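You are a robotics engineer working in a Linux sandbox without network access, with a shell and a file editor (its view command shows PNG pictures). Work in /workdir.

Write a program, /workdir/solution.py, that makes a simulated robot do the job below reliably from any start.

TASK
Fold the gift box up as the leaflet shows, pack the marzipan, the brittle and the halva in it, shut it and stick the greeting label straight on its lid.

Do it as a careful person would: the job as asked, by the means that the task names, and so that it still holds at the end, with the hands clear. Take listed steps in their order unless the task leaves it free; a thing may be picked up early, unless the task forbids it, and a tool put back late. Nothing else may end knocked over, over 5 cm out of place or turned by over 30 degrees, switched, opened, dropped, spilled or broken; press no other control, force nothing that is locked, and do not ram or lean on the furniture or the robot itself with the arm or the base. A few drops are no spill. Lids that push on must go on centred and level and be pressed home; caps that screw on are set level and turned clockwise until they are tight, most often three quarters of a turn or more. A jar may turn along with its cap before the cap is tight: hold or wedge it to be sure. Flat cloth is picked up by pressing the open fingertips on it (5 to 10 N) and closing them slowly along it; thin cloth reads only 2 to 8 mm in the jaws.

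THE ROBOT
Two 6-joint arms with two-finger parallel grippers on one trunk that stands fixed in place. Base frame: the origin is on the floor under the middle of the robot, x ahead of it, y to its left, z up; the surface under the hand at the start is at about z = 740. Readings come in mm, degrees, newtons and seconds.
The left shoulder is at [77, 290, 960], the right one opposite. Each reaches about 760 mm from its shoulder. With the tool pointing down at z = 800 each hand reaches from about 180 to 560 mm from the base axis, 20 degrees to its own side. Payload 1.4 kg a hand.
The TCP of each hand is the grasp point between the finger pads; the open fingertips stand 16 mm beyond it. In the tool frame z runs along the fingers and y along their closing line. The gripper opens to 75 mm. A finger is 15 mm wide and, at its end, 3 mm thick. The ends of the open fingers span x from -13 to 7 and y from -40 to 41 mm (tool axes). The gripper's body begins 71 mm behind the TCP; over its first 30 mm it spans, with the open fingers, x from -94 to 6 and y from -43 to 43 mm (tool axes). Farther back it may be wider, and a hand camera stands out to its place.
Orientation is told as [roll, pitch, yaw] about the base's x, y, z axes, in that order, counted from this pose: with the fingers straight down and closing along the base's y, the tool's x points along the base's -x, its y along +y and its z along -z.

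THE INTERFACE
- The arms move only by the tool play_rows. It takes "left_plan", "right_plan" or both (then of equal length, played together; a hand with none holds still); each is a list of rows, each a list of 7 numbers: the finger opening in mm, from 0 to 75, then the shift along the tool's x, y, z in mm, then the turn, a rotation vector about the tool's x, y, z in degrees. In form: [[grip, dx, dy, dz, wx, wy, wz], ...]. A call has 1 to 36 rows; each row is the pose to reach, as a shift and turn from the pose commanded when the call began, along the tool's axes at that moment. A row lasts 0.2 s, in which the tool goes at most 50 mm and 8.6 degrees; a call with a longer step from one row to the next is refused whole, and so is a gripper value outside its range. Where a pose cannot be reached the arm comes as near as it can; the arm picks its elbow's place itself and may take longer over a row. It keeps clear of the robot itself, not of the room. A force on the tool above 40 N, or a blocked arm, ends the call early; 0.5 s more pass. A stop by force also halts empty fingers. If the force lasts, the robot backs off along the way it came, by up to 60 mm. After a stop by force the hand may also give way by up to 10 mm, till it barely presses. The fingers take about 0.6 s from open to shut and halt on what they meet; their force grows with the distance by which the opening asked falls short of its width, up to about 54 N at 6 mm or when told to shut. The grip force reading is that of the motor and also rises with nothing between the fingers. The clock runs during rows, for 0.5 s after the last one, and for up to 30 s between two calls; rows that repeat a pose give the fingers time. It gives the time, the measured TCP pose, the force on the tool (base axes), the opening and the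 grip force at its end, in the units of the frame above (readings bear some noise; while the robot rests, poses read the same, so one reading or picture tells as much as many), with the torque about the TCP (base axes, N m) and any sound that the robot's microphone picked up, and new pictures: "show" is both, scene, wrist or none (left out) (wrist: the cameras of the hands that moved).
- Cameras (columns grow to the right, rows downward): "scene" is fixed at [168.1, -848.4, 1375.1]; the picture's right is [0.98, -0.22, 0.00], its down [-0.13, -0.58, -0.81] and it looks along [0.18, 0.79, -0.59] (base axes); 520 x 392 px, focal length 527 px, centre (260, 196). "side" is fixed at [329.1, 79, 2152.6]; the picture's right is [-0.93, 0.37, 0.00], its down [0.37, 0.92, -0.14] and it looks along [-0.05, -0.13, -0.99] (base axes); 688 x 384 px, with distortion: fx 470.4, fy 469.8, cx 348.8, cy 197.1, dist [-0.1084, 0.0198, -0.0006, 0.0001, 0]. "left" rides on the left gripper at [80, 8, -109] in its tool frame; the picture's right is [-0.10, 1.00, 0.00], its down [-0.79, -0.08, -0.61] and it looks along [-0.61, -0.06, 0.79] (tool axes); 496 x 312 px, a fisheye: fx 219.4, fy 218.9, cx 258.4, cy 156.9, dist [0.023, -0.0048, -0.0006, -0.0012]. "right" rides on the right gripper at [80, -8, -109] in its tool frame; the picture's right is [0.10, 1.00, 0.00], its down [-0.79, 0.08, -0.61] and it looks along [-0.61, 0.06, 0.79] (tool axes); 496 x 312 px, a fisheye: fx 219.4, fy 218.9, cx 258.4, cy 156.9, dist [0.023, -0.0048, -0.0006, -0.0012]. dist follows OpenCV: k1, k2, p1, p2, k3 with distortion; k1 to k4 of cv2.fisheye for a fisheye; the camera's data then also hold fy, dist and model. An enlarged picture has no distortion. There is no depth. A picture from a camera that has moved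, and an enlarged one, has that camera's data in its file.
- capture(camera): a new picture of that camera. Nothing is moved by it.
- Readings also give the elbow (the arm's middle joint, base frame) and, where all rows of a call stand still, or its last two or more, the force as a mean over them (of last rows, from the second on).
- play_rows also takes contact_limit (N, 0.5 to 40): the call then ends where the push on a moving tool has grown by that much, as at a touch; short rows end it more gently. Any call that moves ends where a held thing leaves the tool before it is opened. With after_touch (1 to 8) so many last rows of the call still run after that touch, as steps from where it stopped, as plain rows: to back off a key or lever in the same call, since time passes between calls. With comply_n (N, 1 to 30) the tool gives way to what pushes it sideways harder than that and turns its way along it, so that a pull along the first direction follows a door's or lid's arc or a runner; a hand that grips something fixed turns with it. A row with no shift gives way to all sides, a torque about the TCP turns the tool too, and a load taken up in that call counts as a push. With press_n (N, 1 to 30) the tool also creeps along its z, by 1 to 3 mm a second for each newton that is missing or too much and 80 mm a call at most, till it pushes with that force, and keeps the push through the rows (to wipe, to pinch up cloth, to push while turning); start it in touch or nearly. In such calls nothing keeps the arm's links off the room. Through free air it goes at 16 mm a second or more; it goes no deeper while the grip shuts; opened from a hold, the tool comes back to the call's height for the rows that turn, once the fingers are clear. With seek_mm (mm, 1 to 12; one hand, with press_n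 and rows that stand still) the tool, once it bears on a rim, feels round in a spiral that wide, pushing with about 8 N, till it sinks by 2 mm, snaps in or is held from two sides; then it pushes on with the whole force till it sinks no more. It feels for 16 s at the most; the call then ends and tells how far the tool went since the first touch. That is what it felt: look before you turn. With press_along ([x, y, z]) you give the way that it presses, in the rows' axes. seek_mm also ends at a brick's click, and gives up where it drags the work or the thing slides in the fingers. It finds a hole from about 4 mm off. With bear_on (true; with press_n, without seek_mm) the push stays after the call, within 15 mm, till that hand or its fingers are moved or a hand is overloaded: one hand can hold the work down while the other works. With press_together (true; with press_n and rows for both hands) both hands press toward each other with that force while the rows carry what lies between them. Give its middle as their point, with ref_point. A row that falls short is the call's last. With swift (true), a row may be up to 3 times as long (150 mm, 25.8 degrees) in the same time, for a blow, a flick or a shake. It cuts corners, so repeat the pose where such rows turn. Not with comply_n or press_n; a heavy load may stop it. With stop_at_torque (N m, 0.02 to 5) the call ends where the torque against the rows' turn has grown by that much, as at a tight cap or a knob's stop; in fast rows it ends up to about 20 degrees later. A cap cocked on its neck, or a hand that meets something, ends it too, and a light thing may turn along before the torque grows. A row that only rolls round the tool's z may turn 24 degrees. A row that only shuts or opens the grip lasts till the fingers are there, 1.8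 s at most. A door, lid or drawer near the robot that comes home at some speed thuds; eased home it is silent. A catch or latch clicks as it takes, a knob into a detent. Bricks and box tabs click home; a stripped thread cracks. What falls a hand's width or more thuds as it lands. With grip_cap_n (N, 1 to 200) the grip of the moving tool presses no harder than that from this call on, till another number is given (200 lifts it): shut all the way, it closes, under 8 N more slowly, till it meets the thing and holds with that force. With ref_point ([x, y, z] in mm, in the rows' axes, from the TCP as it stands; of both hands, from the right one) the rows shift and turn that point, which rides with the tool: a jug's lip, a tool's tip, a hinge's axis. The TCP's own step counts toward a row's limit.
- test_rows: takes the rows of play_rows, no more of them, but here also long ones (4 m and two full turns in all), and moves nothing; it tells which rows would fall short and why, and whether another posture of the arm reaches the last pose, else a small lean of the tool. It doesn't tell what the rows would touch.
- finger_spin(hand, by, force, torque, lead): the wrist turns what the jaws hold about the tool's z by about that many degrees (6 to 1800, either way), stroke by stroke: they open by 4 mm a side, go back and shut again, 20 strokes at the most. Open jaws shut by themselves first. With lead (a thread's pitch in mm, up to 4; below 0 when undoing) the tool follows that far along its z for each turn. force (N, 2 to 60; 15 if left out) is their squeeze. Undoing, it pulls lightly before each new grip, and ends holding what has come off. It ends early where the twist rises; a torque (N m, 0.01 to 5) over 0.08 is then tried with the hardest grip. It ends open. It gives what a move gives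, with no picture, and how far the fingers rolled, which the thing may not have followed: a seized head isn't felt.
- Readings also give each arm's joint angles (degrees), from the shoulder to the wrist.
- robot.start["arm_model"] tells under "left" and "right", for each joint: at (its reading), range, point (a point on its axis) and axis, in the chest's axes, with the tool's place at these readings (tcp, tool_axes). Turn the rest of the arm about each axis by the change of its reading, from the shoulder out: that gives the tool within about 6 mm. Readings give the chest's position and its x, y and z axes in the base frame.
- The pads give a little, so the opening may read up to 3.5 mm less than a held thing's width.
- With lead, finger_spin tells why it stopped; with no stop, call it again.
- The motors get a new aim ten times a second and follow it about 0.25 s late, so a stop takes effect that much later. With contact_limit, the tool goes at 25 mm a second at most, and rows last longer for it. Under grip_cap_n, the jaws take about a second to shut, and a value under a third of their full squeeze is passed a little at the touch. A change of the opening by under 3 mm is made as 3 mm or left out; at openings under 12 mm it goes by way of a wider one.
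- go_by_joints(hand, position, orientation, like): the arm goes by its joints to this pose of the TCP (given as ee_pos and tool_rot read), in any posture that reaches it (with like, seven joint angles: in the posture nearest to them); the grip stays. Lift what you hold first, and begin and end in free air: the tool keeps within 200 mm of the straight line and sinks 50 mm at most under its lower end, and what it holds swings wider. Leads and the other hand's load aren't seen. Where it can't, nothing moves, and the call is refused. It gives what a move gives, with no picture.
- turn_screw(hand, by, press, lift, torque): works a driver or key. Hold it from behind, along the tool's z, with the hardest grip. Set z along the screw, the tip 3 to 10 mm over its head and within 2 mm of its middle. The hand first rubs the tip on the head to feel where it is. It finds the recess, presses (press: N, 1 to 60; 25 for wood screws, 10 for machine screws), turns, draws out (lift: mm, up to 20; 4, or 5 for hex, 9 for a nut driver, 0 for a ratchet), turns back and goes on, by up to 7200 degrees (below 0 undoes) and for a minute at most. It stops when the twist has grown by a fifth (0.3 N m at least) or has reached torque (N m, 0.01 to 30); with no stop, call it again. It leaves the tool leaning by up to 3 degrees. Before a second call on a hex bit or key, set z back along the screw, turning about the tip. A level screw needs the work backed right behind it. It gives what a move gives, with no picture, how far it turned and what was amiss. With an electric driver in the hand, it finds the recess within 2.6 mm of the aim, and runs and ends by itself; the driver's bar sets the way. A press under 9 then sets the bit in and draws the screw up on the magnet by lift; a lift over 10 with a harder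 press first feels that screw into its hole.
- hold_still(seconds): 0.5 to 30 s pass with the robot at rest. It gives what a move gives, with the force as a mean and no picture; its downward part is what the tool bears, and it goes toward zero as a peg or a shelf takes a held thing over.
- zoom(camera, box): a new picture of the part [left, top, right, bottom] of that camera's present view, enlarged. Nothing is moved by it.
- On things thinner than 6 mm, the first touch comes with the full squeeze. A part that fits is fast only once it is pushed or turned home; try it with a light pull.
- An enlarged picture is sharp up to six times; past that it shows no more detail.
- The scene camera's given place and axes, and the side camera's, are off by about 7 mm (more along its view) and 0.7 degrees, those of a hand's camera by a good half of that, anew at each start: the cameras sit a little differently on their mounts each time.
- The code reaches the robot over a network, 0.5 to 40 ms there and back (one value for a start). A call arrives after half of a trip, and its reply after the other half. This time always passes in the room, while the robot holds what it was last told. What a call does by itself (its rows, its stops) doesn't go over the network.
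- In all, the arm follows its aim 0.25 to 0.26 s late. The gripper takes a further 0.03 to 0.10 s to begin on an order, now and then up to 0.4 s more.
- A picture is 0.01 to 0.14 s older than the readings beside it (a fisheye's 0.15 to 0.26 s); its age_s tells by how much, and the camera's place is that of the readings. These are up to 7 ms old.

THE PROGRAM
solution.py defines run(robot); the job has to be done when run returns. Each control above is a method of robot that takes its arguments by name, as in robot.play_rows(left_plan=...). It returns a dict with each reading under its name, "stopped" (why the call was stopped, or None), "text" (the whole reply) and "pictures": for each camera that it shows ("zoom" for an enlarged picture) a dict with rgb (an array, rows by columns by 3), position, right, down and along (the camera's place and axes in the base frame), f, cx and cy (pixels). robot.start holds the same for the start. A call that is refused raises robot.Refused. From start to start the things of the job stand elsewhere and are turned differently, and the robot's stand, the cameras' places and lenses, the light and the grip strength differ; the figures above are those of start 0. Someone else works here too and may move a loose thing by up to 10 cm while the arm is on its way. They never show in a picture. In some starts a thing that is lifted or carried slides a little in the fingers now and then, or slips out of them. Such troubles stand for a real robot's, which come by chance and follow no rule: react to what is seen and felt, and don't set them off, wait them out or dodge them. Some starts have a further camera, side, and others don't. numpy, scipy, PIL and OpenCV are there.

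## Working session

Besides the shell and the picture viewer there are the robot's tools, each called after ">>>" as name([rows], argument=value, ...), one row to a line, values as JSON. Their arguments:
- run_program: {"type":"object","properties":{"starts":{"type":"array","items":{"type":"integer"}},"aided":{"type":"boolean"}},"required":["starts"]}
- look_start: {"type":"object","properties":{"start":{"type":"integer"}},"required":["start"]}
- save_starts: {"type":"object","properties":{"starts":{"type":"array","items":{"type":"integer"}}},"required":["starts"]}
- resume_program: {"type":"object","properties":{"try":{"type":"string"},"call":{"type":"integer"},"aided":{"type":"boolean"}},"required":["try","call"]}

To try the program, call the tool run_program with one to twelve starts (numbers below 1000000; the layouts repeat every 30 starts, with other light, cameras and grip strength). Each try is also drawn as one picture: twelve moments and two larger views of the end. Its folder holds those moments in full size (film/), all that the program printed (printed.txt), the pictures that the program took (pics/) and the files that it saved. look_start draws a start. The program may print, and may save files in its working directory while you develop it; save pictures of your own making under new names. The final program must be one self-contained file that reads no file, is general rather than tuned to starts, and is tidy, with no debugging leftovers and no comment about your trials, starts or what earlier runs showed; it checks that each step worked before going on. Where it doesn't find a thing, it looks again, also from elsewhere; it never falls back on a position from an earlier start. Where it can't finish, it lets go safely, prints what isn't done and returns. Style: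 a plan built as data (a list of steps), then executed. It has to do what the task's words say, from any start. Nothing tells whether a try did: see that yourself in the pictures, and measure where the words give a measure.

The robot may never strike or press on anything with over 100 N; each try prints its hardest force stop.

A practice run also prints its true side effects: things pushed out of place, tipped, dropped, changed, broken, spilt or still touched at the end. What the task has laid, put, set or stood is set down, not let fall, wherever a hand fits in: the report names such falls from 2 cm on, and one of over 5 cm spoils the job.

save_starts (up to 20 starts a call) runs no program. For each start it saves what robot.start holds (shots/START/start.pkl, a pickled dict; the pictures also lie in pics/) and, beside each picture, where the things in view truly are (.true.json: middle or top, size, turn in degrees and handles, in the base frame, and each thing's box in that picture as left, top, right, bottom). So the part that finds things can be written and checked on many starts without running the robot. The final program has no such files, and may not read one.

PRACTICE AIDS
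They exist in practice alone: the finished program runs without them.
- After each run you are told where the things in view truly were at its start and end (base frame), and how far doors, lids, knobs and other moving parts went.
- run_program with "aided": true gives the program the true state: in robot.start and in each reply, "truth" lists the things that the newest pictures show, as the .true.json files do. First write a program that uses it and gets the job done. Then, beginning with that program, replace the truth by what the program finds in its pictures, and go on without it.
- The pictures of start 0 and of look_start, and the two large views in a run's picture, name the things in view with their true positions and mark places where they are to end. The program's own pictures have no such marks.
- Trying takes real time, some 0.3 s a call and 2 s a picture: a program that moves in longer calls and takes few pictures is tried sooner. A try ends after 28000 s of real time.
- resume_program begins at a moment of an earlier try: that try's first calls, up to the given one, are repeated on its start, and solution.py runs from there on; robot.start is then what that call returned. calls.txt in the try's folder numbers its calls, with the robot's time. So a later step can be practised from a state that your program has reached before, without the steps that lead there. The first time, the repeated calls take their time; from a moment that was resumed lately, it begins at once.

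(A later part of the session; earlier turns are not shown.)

>>> resume_program(try="081_start7", call=483, aided=true)

```text
start 7: the program ran to its end; ended at 807 s after 95 calls; force stops 0; side effects: none; picture: runs/084_start7/film.png
truly, at the start (base frame, mm): gift box middle [317.0, -31.0, 741.0], turned -97.0 degrees; marzipan middle [570.0, 432.0, 757.0], turned 165.0 degrees; gift box inside top [321.0, -31.0, 743.0], turned -97.0 degrees; brittle middle [555.0, 351.0, 756.0], turned 169.0 degrees; halva middle [539.0, 271.0, 757.0], turned 173.0 degrees; greeting label middle [469.0, -362.0, 815.0], turned -106.0 degrees; gift box front wall middle [225.0, -19.0, 741.0], turned to 0.0 degrees (shut 90.0, open 0.0); gift box right front ear middle [211.0, -140.0, 741.0], turned to -0.0 degrees (shut 90.0, open 0.0); gift box right outer wall middle [301.0, -160.0, 741.0], turned to 0.0 degrees (shut 90.0, open 0.0); gift box right wall top middle [296.0, -194.0, 741.0], turned to 0.0 degrees (shut 90.0, open 0.0); gift box back wall middle [410.0, -43.0, 741.0], turned to -0.0 degrees (shut 90.0, open 0.0); gift box right back ear middle [393.0, -164.0, 741.0], turned to 0.0 degrees (shut 90.0, open 0.0); gift box left front ear middle [242.0, 102.0, 741.0], turned to -0.0 degrees (shut 90.0, open 0.0); gift box right inner wall middle [292.0, -228.0, 741.0], turned to 0.0 degrees (shut 90.0, open 0.0); gift box left outer wall middle [334.0, 98.0, 741.0], turned to 0.0 degrees (shut 90.0, open 0.0); gift box left wall top middle [339.0, 133.0, 741.0], turned to 0.0 degrees (shut 90.0, open 0.0)
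truly, at the end (base frame, mm): gift box middle [395.0, 11.0, 741.0], turned -85.0 degrees; brittle middle [393.0, -41.0, 751.0], turned -177.0 degrees; greeting label middle [469.0, -362.0, 815.0], turned -106.0 degrees; gift box tuck flap middle [337.0, 6.0, 790.0], turned to 95.8 degrees (shut 90.0, open 0.0); gift box lid middle [396.0, 11.0, 811.0], turned to 82.9 degrees (shut 90.0, open 0.0); gift box front wall middle [333.0, 6.0, 773.0], turned to 89.3 degrees (shut 90.0, open 0.0); gift box right wall top middle [403.0, -84.0, 805.0], turned to 83.6 degrees (shut 90.0, open 0.0); gift box right lid wing middle [400.0, -73.0, 788.0], turned to 97.7 degrees (shut 90.0, open 0.0); gift box left lid wing middle [386.0, 88.0, 790.0], turned to 114.1 degrees (shut 90.0, open 0.0); gift box right inner wall middle [403.0, -80.0, 774.0], turned to 95.7 degrees (shut 90.0, open 0.0); gift box left wall top middle [387.0, 106.0, 804.0], turned to 92.4 degrees (shut 90.0, open 0.0); gift box right outer wall middle [403.0, -87.0, 773.0], turned to 89.6 degrees (shut 90.0, open 0.0); gift box left inner wall middle [387.0, 102.0, 773.0], turned to 87.0 degrees (shut 90.0, open 0.0); gift box back wall middle [456.0, 16.0, 773.0], turned to 90.7 degrees (shut 90.0, open 0.0); gift box left outer wall middle [387.0, 109.0, 773.0], turned to 89.6 degrees (shut 90.0, open 0.0); sweets board middle [555.0, 351.0, 744.0], turned 169.0 degrees
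truly, parts that move: gift box front wall turns from 90 (shut) to 0 (open) degrees: 0 at the start, 0 to 90.6 on the way, 89.3 at the end; gift box right front ear turns from 90 (shut) to 0 (open) degrees: -0 at the start, -0 to 89.5 on the way, 89.5 at the end; gift box right outer wall turns from 90 (shut) to 0 (open) degrees: 0 at the start, 0 to 89.6 on the way, 89.6 at the end; gift box right wall top turns from 90 (shut) to 0 (open) degrees: 0 at the start, 0 to 84.4 on the way, 83.6 at the end; gift box back wall turns from 90 (shut) to 0 (open) degrees: -0 at the start, -0 to 91.2 on the way, 90.7 at the end; gift box right back ear turns from 90 (shut) to 0 (open) degrees: 0 at the start, 0 to 0 on the way, 0 at the end; gift box left front ear turns from 90 (shut) to 0 (open) degrees: -0 at the start, -0 to -0 on the way, -0 at the end; gift box right inner wall turns from 90 (shut) to 0 (open) degrees: 0 at the start, 0 to 95.7 on the way, 95.7 at the end
  look#0 r 453 0.79 d0,-5,-0 topL=84(93) innerR=88(95)
unreachable right [443.   -4.5 980.5] [-11.3   0.3  93.6] [ 44.3  50.2  33.5  84.5  97.8 -50.7] 1.0783946512316416
    0 377,10,4,0  lid=1 tuck=36 68,-13,218 e2,2,-0
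unreachable right [437.4  -4.9 976.2] [-9.9  0.3 93.6] [ 44.5  49.8  35.1  84.5  96.9 -50.3] 1.0494780794201768
    1 377,10,4,0  lid=9 tuck=48 47,-15,195 e-1,-0,-11
    2 377,10,4,0  lid=18 tuck=65 27,-14,179 e-8,1,-2
    3 377,10,4,0  lid=19 tuck=97 23,-14,165 e-12,1,12
   held 377,10,4  lid=19 tuck=99 wingL=101 wingR=98 e-2,1,-1 e-12,-0,11
    0 377,10,4,0  lid=28 tuck=115 2,-15,139 e-15,-0,-4
    1 381,10,5,0  lid=41 tuck=110 -11,-16,123 e-11,-1,-4
    2 386,9,6,0  lid=56 tuck=106 -20,-18,103 e-9,-3,-6
    3 394,12,5,0  lid=61 tuck=102 -18,-16,94 e-0,-1,5
    4 396,12,5,0  lid=72 tuck=102 -20,-15,77 e1,0,2
   held 396,12,5  lid=72 tuck=102 wingL=101 wingR=98 e-3,1,-1 e1,0,2
    0 395,11,5,0  lid=76 tuck=100 -30,-15,74 e0,-0,-5
    1 395,11,5,0  lid=77 tuck=100 -37,-14,77 e2,1,-4
    2 395,11,5,0  lid=77 tuck=100 -42,-15,81 e4,-0,-4
    3 395,11,5,0  lid=80 tuck=98 -42,-14,77 e6,1,3
    4 395,11,5,0  lid=80 tuck=98 -43,-14,76 e6,1,12
    5 395,11,5,0  lid=81 tuck=98 -43,-14,74 e6,1,10
   held 395,11,5  lid=83 tuck=96 wingL=114 wingR=98 e-4,1,-1 e6,2,7
    0 395,11,5,0  lid=83 tuck=96 -43,-14,72 e6,1,8
    1 395,11,5,0  lid=83 tuck=96 -49,-17,149 e-0,-2,-5
   held 395,11,5  lid=83 tuck=96 wingL=114 wingR=98 e-4,2,-1 e-1,-3,-3
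30 shut_lid right @ 578 395,11,5,0 EARFL=90 EARBL=89 EARBR=90 back=91 earFR=90 front=89 innerL=87 innerR=96 lid=83 outerL=90 outerR=90 topL=92 topR=84 tuck=96 wingL=114 wingR=98
```

```bash
cd /workdir; ls dev; wc -l dev/*.py; cat dev/b.sh
```

```text
b.sh
bars.py
base.py
boxm.py
cal.py
cal2.py
cal3.py
calfit.py
core.py
dbg.py
drv.py
dry.py
e1.py
e10.py
e11.py
e12.py
e13.py
e14.py
e15.py
e16.py
e2.py
e3.py
e4.py
e5.py
e6.py
e7.py
e8.py
e9.py
fingerfit.py
fold.py
foot.py
geo.py
keys.py
kin.py
lay.py
lib.py
lid.py
mk.sh
mot.py
nav.py
off.py
old_vis.py
ops.py
ortho.py
pack.py
place.py
plan.py
probe.py
sh2.py
show.py
side.py
steps.py
tchk.py
trk.py
vis.py
vv.py
    39 dev/bars.py
    36 dev/base.py
    62 dev/boxm.py
    22 dev/cal.py
    10 dev/cal2.py
    32 dev/cal3.py
    33 dev/calfit.py
   118 dev/core.py
    66 dev/dbg.py
    74 dev/drv.py
    17 dev/dry.py
    24 dev/e1.py
    27 dev/e10.py
    13 dev/e11.py
    23 dev/e12.py
    18 dev/e13.py
    22 dev/e14.py
    15 dev/e15.py
     9 dev/e16.py
    29 dev/e2.py
    19 dev/e3.py
    24 dev/e4.py
    20 dev/e5.py
    25 dev/e6.py
     6 dev/e7.py
    21 dev/e8.py
    14 dev/e9.py
    43 dev/fingerfit.py
    91 dev/fold.py
    11 dev/foot.py
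    53 dev/geo.py
    25 dev/keys.py
    31 dev/kin.py
    11 dev/lay.py
    36 dev/lib.py
    40 dev/lid.py
   116 dev/mot.py
    39 dev/nav.py
    14 dev/off.py
    58 dev/old_vis.py
    33 dev/ops.py
     9 dev/ortho.py
    63 dev/pack.py
    36 dev/place.py
    17 dev/plan.py
    10 dev/probe.py
    17 dev/sh2.py
    17 dev/show.py
    71 dev/side.py
     9 dev/steps.py
    20 dev/tchk.py
   159 dev/trk.py
    30 dev/vis.py
     4 dev/vv.py
  1881 total
#!/bin/sh
# b.sh LAST [RUN STEP] [extra python]
cd /workdir/dev; cat base.py boxm.py vis.py kin.py mot.py trk.py bars.py core.py nav.py place.py fold.py side.py pack.py $(ls -U lid.py label.py 2>/dev/null) steps.py drv.py > ../solution.py
R=None; [ -n "$2" ] && [ "$2" != - ] && R="('$(basename $(ls -d /workdir/runs/$2*|head -1))',$3)"
printf '%s\n' "$4" "def run(robot): drive(robot,STEPS[:$1+1],$R)" >> ../solution.py; python3 -m py_compile ../solution.py
```

```bash
cd /workdir; cat dev/base.py dev/boxm.py dev/mot.py
```

```text
import numpy as np, cv2, re, time, pickle, json
from scipy.spatial.transform import Rotation as Rot
R0=np.diag([-1.,1.,-1.])
def rpy2R(r): return Rot.from_euler('xyz',r,degrees=True).as_matrix()@R0
def R2rpy(R): return Rot.from_matrix(R@R0.T).as_euler('xyz',degrees=True)
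def rv(v): return Rot.from_rotvec(np.asarray(v,float),degrees=True).as_matrix()
def logR(R): return Rot.from_matrix(R).as_rotvec(degrees=True)
def T_(R,p):
    T=np.eye(4); T[:3,:3]=R; T[:3,3]=p; return T
def inv(T): return T_(T[:3,:3].T,-T[:3,:3].T@T[:3,3])
def Rx(a): return rv([a,0,0])
def Ry(a): return rv([0,a,0])
def Rz(a): return rv([0,0,a])
def interp(A,B,s):
    return T_(A[:3,:3]@rv(s*logR(A[:3,:3].T@B[:3,:3])),A[:3,3]*(1-s)+B[:3,3]*s)
def pose(r,h): return T_(rpy2R(r[h+'_tool_rot']),r[h+'_ee_pos'])
def camT(p): return T_(np.stack([p['right'],p['down'],p['along']],1),p['position'])
def project(p,P,T=None):
    if T is None: T=camT(p)
    Q=(np.asarray(P,float)-T[:3,3])@T[:3,:3]
    f=p['f']; fy=p.get('fy',f)
    if p.get('model')=='fisheye':
        r=np.hypot(Q[...,0],Q[...,1])+1e-9; th=np.arctan2(r,Q[...,2]); k=p['dist']
        d=th*(1+k[0]*th**2+k[1]*th**4+k[2]*th**6+k[3]*th**8)/r
        x,y=Q[...,0]*d,Q[...,1]*d
    else:
        x,y=Q[...,0]/Q[...,2],Q[...,1]/Q[...,2]
        if 'dist' in p:
            k=p['dist']; r2=x*x+y*y; d=1+k[0]*r2+k[1]*r2**2+k[4]*r2**3
            x,y=x*d+2*k[2]*x*y+k[3]*(r2+2*x*x),y*d+k[2]*(r2+2*y*y)+2*k[3]*x*y
    return np.stack([f*x+p['cx'],fy*y+p['cy']],-1)
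def loadpic(fn):
    p=json.load(open(fn.replace('.png','.json')))
    p={k:(np.array(v) if isinstance(v,list) else v) for k,v in p.items()}
    p['rgb']=cv2.imread(fn)[:,:,::-1].copy(); return p
np.set_printoptions(precision=1,suppress=True,linewidth=200)
# ---- the blank, flat, in the box frame: x to the lid, y to the left, z up from the card's middle plane
HALF_T=1.4
XW,XL,XT=61.6,124.6,244.3
YW,YTOP,YIN,YEAR,YWING=98.35,161.3,168.0,95.0,87.1
def mir(pts,sx=1,sy=1):
    p=np.array(pts,float)*[sx,sy]
    return p if sx*sy>0 else p[::-1]
def sym(pts):
    p=np.array(pts,float); return np.vstack([p,(p*[1,-1])[::-1]])
EAR=[(64.5,95),(121.7,95),(119.4,127),(105.8,151.8),(68.5,151.8),(64.5,148)]
WING=[(126.5,87.1),(237.2,87.1),(218.3,140.6),(178.3,140.6),(161.3,131.4),(146.3,119.7),(138.3,111.8),(132,103),(128,95)]
PANELS={}
def add(name,parent,piv,axis,poly):
    poly=np.array(poly,float)
    if np.sum(poly[:,0]*np.roll(poly[:,1],-1)-poly[:,1]*np.roll(poly[:,0],-1))<0: poly=poly[::-1]
    PANELS[name]=dict(parent=parent,piv=np.r_[piv,0.],axis=np.r_[axis,0.],poly=poly)
add('base',None,(0,0),(1,0),sym([(-XW,YW),(XW,YW)]))
add('front','base',(-XW,0),(0,1),sym([(-XW,YEAR),(-124,YEAR),(-124,10),(-117,7),(-114,2)]))
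add('back','base',(XW,0),(0,-1),sym([(XW,YEAR),(XL,YEAR)]))
add('lid','back',(XL,0),(0,-1),sym([(XL,YWING),(XT,YWING)]))
add('tuck','lid',(XT,0),(0,-1),sym([(XT,82.5),(283,82.3),(291.5,78.6),(297.2,71.4),(300.6,62)]))
for s,n in ((1,'L'),(-1,'R')):
    add('outer'+n,'base',(0,s*YW),(s,0),mir([(-62.5,YW),(62.5,YW),(62.5,YTOP),(-62.5,YTOP)],1,s))
    add('top'+n,'outer'+n,(0,s*YTOP),(s,0),mir([(-58,YTOP),(58,YTOP),(58,YIN),(-58,YIN)],1,s))
    add('inner'+n,'top'+n,(0,s*YIN),(s,0),mir([(-58,YIN),(58,YIN),(55.3,228.3),(-55.3,228.3)],1,s))
    add('earF'+n,'front',(0,s*YEAR),(s,0),mir(EAR,-1,s))
    add('earB'+n,'back',(0,s*YEAR),(s,0),mir(EAR,1,s))
    add('wing'+n,'lid',(0,s*YWING),(s,0),mir(WING,1,s))
def frames(ang):
    F={}
    for n,p in PANELS.items():
        if p['parent'] is None: F[n]=np.eye(4); continue
        R=rv(p['axis']*ang.get(n,0.))
        F[n]=F[p['parent']]@T_(R,p['piv']-R@p['piv'])
    return F
def tf(T,P): return np.asarray(P,float)@T[:3,:3].T+T[:3,3]
def flat_outline(step=4.):
    pts,nrm=[],[]
    polys=[p['poly'].astype(np.float32) for p in PANELS.values()]
    for poly in polys:
        for a,b in zip(poly,np.roll(poly,-1,0)):
            L=np.linalg.norm(b-a)
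            if L<6: continue
            d=(b-a)/L; n=np.array([d[1],-d[0]])
            for s in np.linspace(2.5,L-2.5,max(1,int(L/step))):
                q=a+d*s
                if abs(q[1])>227 and 19<abs(q[0])<45: continue
                if all(cv2.pointPolygonTest(o,tuple(float(v) for v in q+n*k),False)<0 for o in polys for k in (1,7)):
                    pts.append(q); nrm.append(n)
    z=np.zeros((len(pts),1))
    return np.hstack([pts,z]),np.hstack([nrm,z])
def sample(img,u):
    u=(u-.5).astype(np.float32)
    return cv2.remap(img,u[...,0],u[...,1],cv2.INTER_LINEAR,borderMode=cv2.BORDER_CONSTANT,borderValue=np.nan)
def delta(x): return T_(rv(x[3:6]),x[:3])
def draw_box(img,p,B,ang,C=None,scale=1,col=(255,0,255)):
    F=frames(ang)
    for n,q in PANELS.items():
        poly=q['poly']; pts=np.vstack([np.linspace(a,b,6) for a,b in zip(poly,np.roll(poly,-1,0))])
        u=project(p,tf(B@F[n],np.c_[pts,np.full(len(pts),HALF_T)]),C)*scale-.5
        cv2.polylines(img,[(u*16).astype(np.int32)],True,col,1,cv2.LINE_AA,4)
    return img
H=('left','right')
DEAD=np.array([.34,1.2,.93,.74,.72,.62])
LASH=np.array([.18,.08,.05,.08,.08,.16])
STIFF=np.radians([75,70,70,10,10,10.])
FLEX=np.array([0,.02,.01,.6,.38,.3])
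TIP=np.array([1.,0,16])
def grav(K,q):
    T,p,a=K.chain(q)
    tau=np.zeros(6)
    for c,m,l in (((p[1]+p[2])/2,1.5,2),((p[2]+p[3])/2,1.,3),(p[4],.8,5),(tf(T,[-40,0,-110]),1.,6)):
        tau[:l]+=np.sum(a[:l]*np.cross((c-p[:l])/1000,[0,0,-9.8*m]),1)
    return tau
class Arm:
    def __init__(s,h,r,model):
        s.h=h; s.K=Kin(model); s.off=np.zeros(6); s.mount=np.zeros(6); s.dead=DEAD.copy()
        s.q=joints(r,h); s.read(r); s.qc=s.q.copy(); s.cmd=s.K.fk(s.q); s.grip=min(75,r[h+'_finger_gap']); s.goal=s.pose(); s.load=np.zeros(6)
    def read(s,r):
        s.q=s.K.ik(pose(r,s.h),joints(r,s.h))[0]; s.gap=r[s.h+'_finger_gap']
    def lag(s): return np.clip((s.qc-s.load-s.q)/(.7*s.dead),-1,1) if hasattr(s,'load') else np.zeros(6)
    def bend(s,q,lag): return s.off+FLEX*grav(s.K,q)-LASH*lag
    def pose(s): return s.K.fk(s.q+s.bend(s.q,s.lag()))
    def camera(s,p): return s.pose()@inv(s.K.fk(s.q))@camT(p)@delta(s.mount)
    def force(s):
        J=s.K.jac(s.q)[1]; J[:3]*=180/np.pi/1000
        return np.linalg.solve(J.T,(s.qc-s.q)*STIFF)[:3]
    def rows(s,way):
        warned=0; out=[]; q=s.q.copy(); lag=s.lag(); last=s.cmd; g0=s.grip
        for T,g,F in way:
            qt,err=s.K.ik(T,q+s.off,spare=3.5)
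            if err>1 and not warned: warned=1; print('unreachable',s.h,T[:3,3],R2rpy(T[:3,:3]),qt,err)
            if err>12: raise Trouble('the %s hand cannot reach its work'%s.h)
            qn=qt-s.bend(qt,0)
            lag=np.clip(lag+(qn+LASH*lag-q)/.15,-1,1)
            q=qn+LASH*lag
            _,p,a=s.K.chain(q)
            load=np.sum(a*np.cross((tf(T,TIP)-p)/1000,F),1)/STIFF
            qc=np.clip(q+lag*s.dead+load,s.K.rng[:,0]+.3,s.K.rng[:,1]-.3)
            out.append((s.K.fk(qc),g,qc,load))
        return out
def step_size(A,B): return max(np.linalg.norm(A[:3,3]-B[:3,3])/49,np.linalg.norm(logR(A[:3,:3].T@B[:3,:3]))/8.4)
class Bot:
    carrying=False
    def __init__(s,robot):
        s.robot=robot; s.r=robot.start; s.heard=[]
        s.arm={h:Arm(h,s.r,s.r['arm_model'][h]) for h in H}
    def take(s,r):
        s.r=r; s.heard+=re.findall(r'\w+',str(r.get('heard','')))
        for a in s.arm.values(): a.read(r)
        return r
    def jump(s,h,T):
        a=s.arm[h]; q,_=a.K.ik(T,[25,30,90,60,90,25]); q=q-a.bend(q,0); C=a.K.fk(q)
        s.take(s.robot.go_by_joints(hand=h,position=[float(v) for v in C[:3,3]],orientation=[float(v) for v in R2rpy(C[:3,:3])]))
        a.cmd=C; a.qc=q; a.goal=T; a.load=np.zeros(6); a.lost=False
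    def play(s,ways,**kw):
        n=max(len(v) for v in ways.values())
        rows={h:s.arm[h].rows(v+[v[-1]]*(n-len(v))) for h,v in ways.items()}
        source=[]; fine={h:[] for h in rows}; last={h:s.arm[h].cmd for h in rows}
        for i in range(n):
            m=int(np.ceil(max(1e-3,*(step_size(last[h],rows[h][i][0]) for h in rows))))
            for h in rows:
                fine[h]+=[(interp(last[h],rows[h][i][0],(k+1)/m),)+rows[h][i][1:] for k in range(m)]; last[h]=rows[h][i][0]
            source+=[i]*m
        n=len(fine[h])
        for k in range(0,n,36):
            plans={}
            for h,v in fine.items():
                I=inv(s.arm[h].cmd)
                plans[h+'_plan']=[[float(np.clip(g,0,75))]+[float(x) for x in np.r_[(I@T)[:3,3],logR((I@T)[:3,:3])]] for T,g,_,_ in v[k:k+36]]
            s.take(s.robot.play_rows(**plans,**{**kw,**({} if k+36>=n else {'show':'none'})}))
            for h,v in fine.items():
                a=s.arm[h]; a.cmd,a.grip,a.qc,a.load=v[k:k+36][-1]; a.goal=ways[h][-1][0]
            for k_,v_ in s.r.items():
                if 'out of reach' in k_: print('SHORT',k_[:5],v_[:90],s.arm[k_[:5].strip('_ ')].goal[:3,3]); s.arm[k_[:5].strip('_ ')].lost=True; raise Trouble('the arm falls short')
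            if s.r['stopped']:
                print('STOP',s.r['stopped'])
                kept={h:[(a.goal,a.grip,getattr(a,'F',np.zeros(3)))] for h,a in s.arm.items()}
                for a in s.arm.values(): a.qc=a.q.copy(); a.cmd=a.K.fk(a.q); a.load=np.zeros(6)
                if 'left the tool' in s.r['stopped'] and not s.carrying:
                    done=source[min(n-1,k+int(re.search(r'row (\d+)',s.r['stopped'])[1])-1)]
                    return s.play({**kept,**{h:v[min(done,len(v)-1):] for h,v in ways.items()}},**kw)
                for a in s.arm.values(): a.goal=a.pose(); a.F=np.zeros(3)
                raise Trouble(s.r['stopped'])
        return s.r
    def move(s,mm=20,deg=5,hold=0,kw={},**tg):
        """each target: pose or (pose, grip[, force])"""
        legs={}
        for h,Ts in tg.items():
            if not isinstance(Ts,list): Ts=[Ts]
            a=s.arm[h]; A=a.goal; g0=a.grip; F0=getattr(a,'F',np.zeros(3)); v=[]
            for T in Ts:
                T=T if isinstance(T,tuple) else (T,)
                B=T[0]; g1=T[1] if len(T)>1 and T[1] is not None else g0; F1=np.array(T[2],float) if len(T)>2 else np.zeros(3)
                n=int(max(1,np.ceil(np.linalg.norm(A[:3,3]-B[:3,3])/mm),np.ceil(np.linalg.norm(logR(A[:3,:3].T@B[:3,:3]))/deg),np.ceil(np.linalg.norm(F1-F0)/3)))
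                v+=[(interp(A,B,t),g0+(g1-g0)*t,F0+(F1-F0)*t) for t in np.arange(1,n+1)/n]
                A,g0,F0=B,g1,F1
            legs[h]=v+[v[-1]]*hold; a.F=F0
        return s.play(legs,**kw)
    def err(s,h):
        a=s.arm[h]; return tf(a.pose(),TIP)-tf(a.goal,TIP)
    def settle(s,*hs,tol=1.2,tries=3):
        for _ in range(tries):
            todo=[h for h in hs if np.linalg.norm(s.err(h))>tol]
            if not todo: break
            for h in todo:
                a=s.arm[h]; qt,_=a.K.ik(a.goal,a.q); e=qt-(a.q+a.bend(a.q,a.lag())); lead=a.qc-a.q
                J=a.K.jac(a.q)[1]
                big=np.abs(e)*np.linalg.norm(J[:3],axis=0)>.35*tol
                qc=np.where(~big,a.qc,np.where(lead*e>0,a.qc+e+np.sign(e)*np.maximum(0,.8*a.dead-np.abs(lead)),a.q+e+np.sign(e)*.85*a.dead))
                a.next=qc
            plans={}
            for h in todo:
                a=s.arm[h]; T=a.K.fk(a.next); D=inv(a.cmd)@T
                plans[h+'_plan']=[[float(a.grip)]+[float(x)*t for x in np.r_[D[:3,3],logR(D[:3,:3])]] for t in (.5,1)]
                a.cmd=T; a.qc=a.next
            s.take(s.robot.play_rows(**plans))
def at(p,R,pt=TIP): return T_(R,np.asarray(p,float)-R@np.asarray(pt,float))
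```

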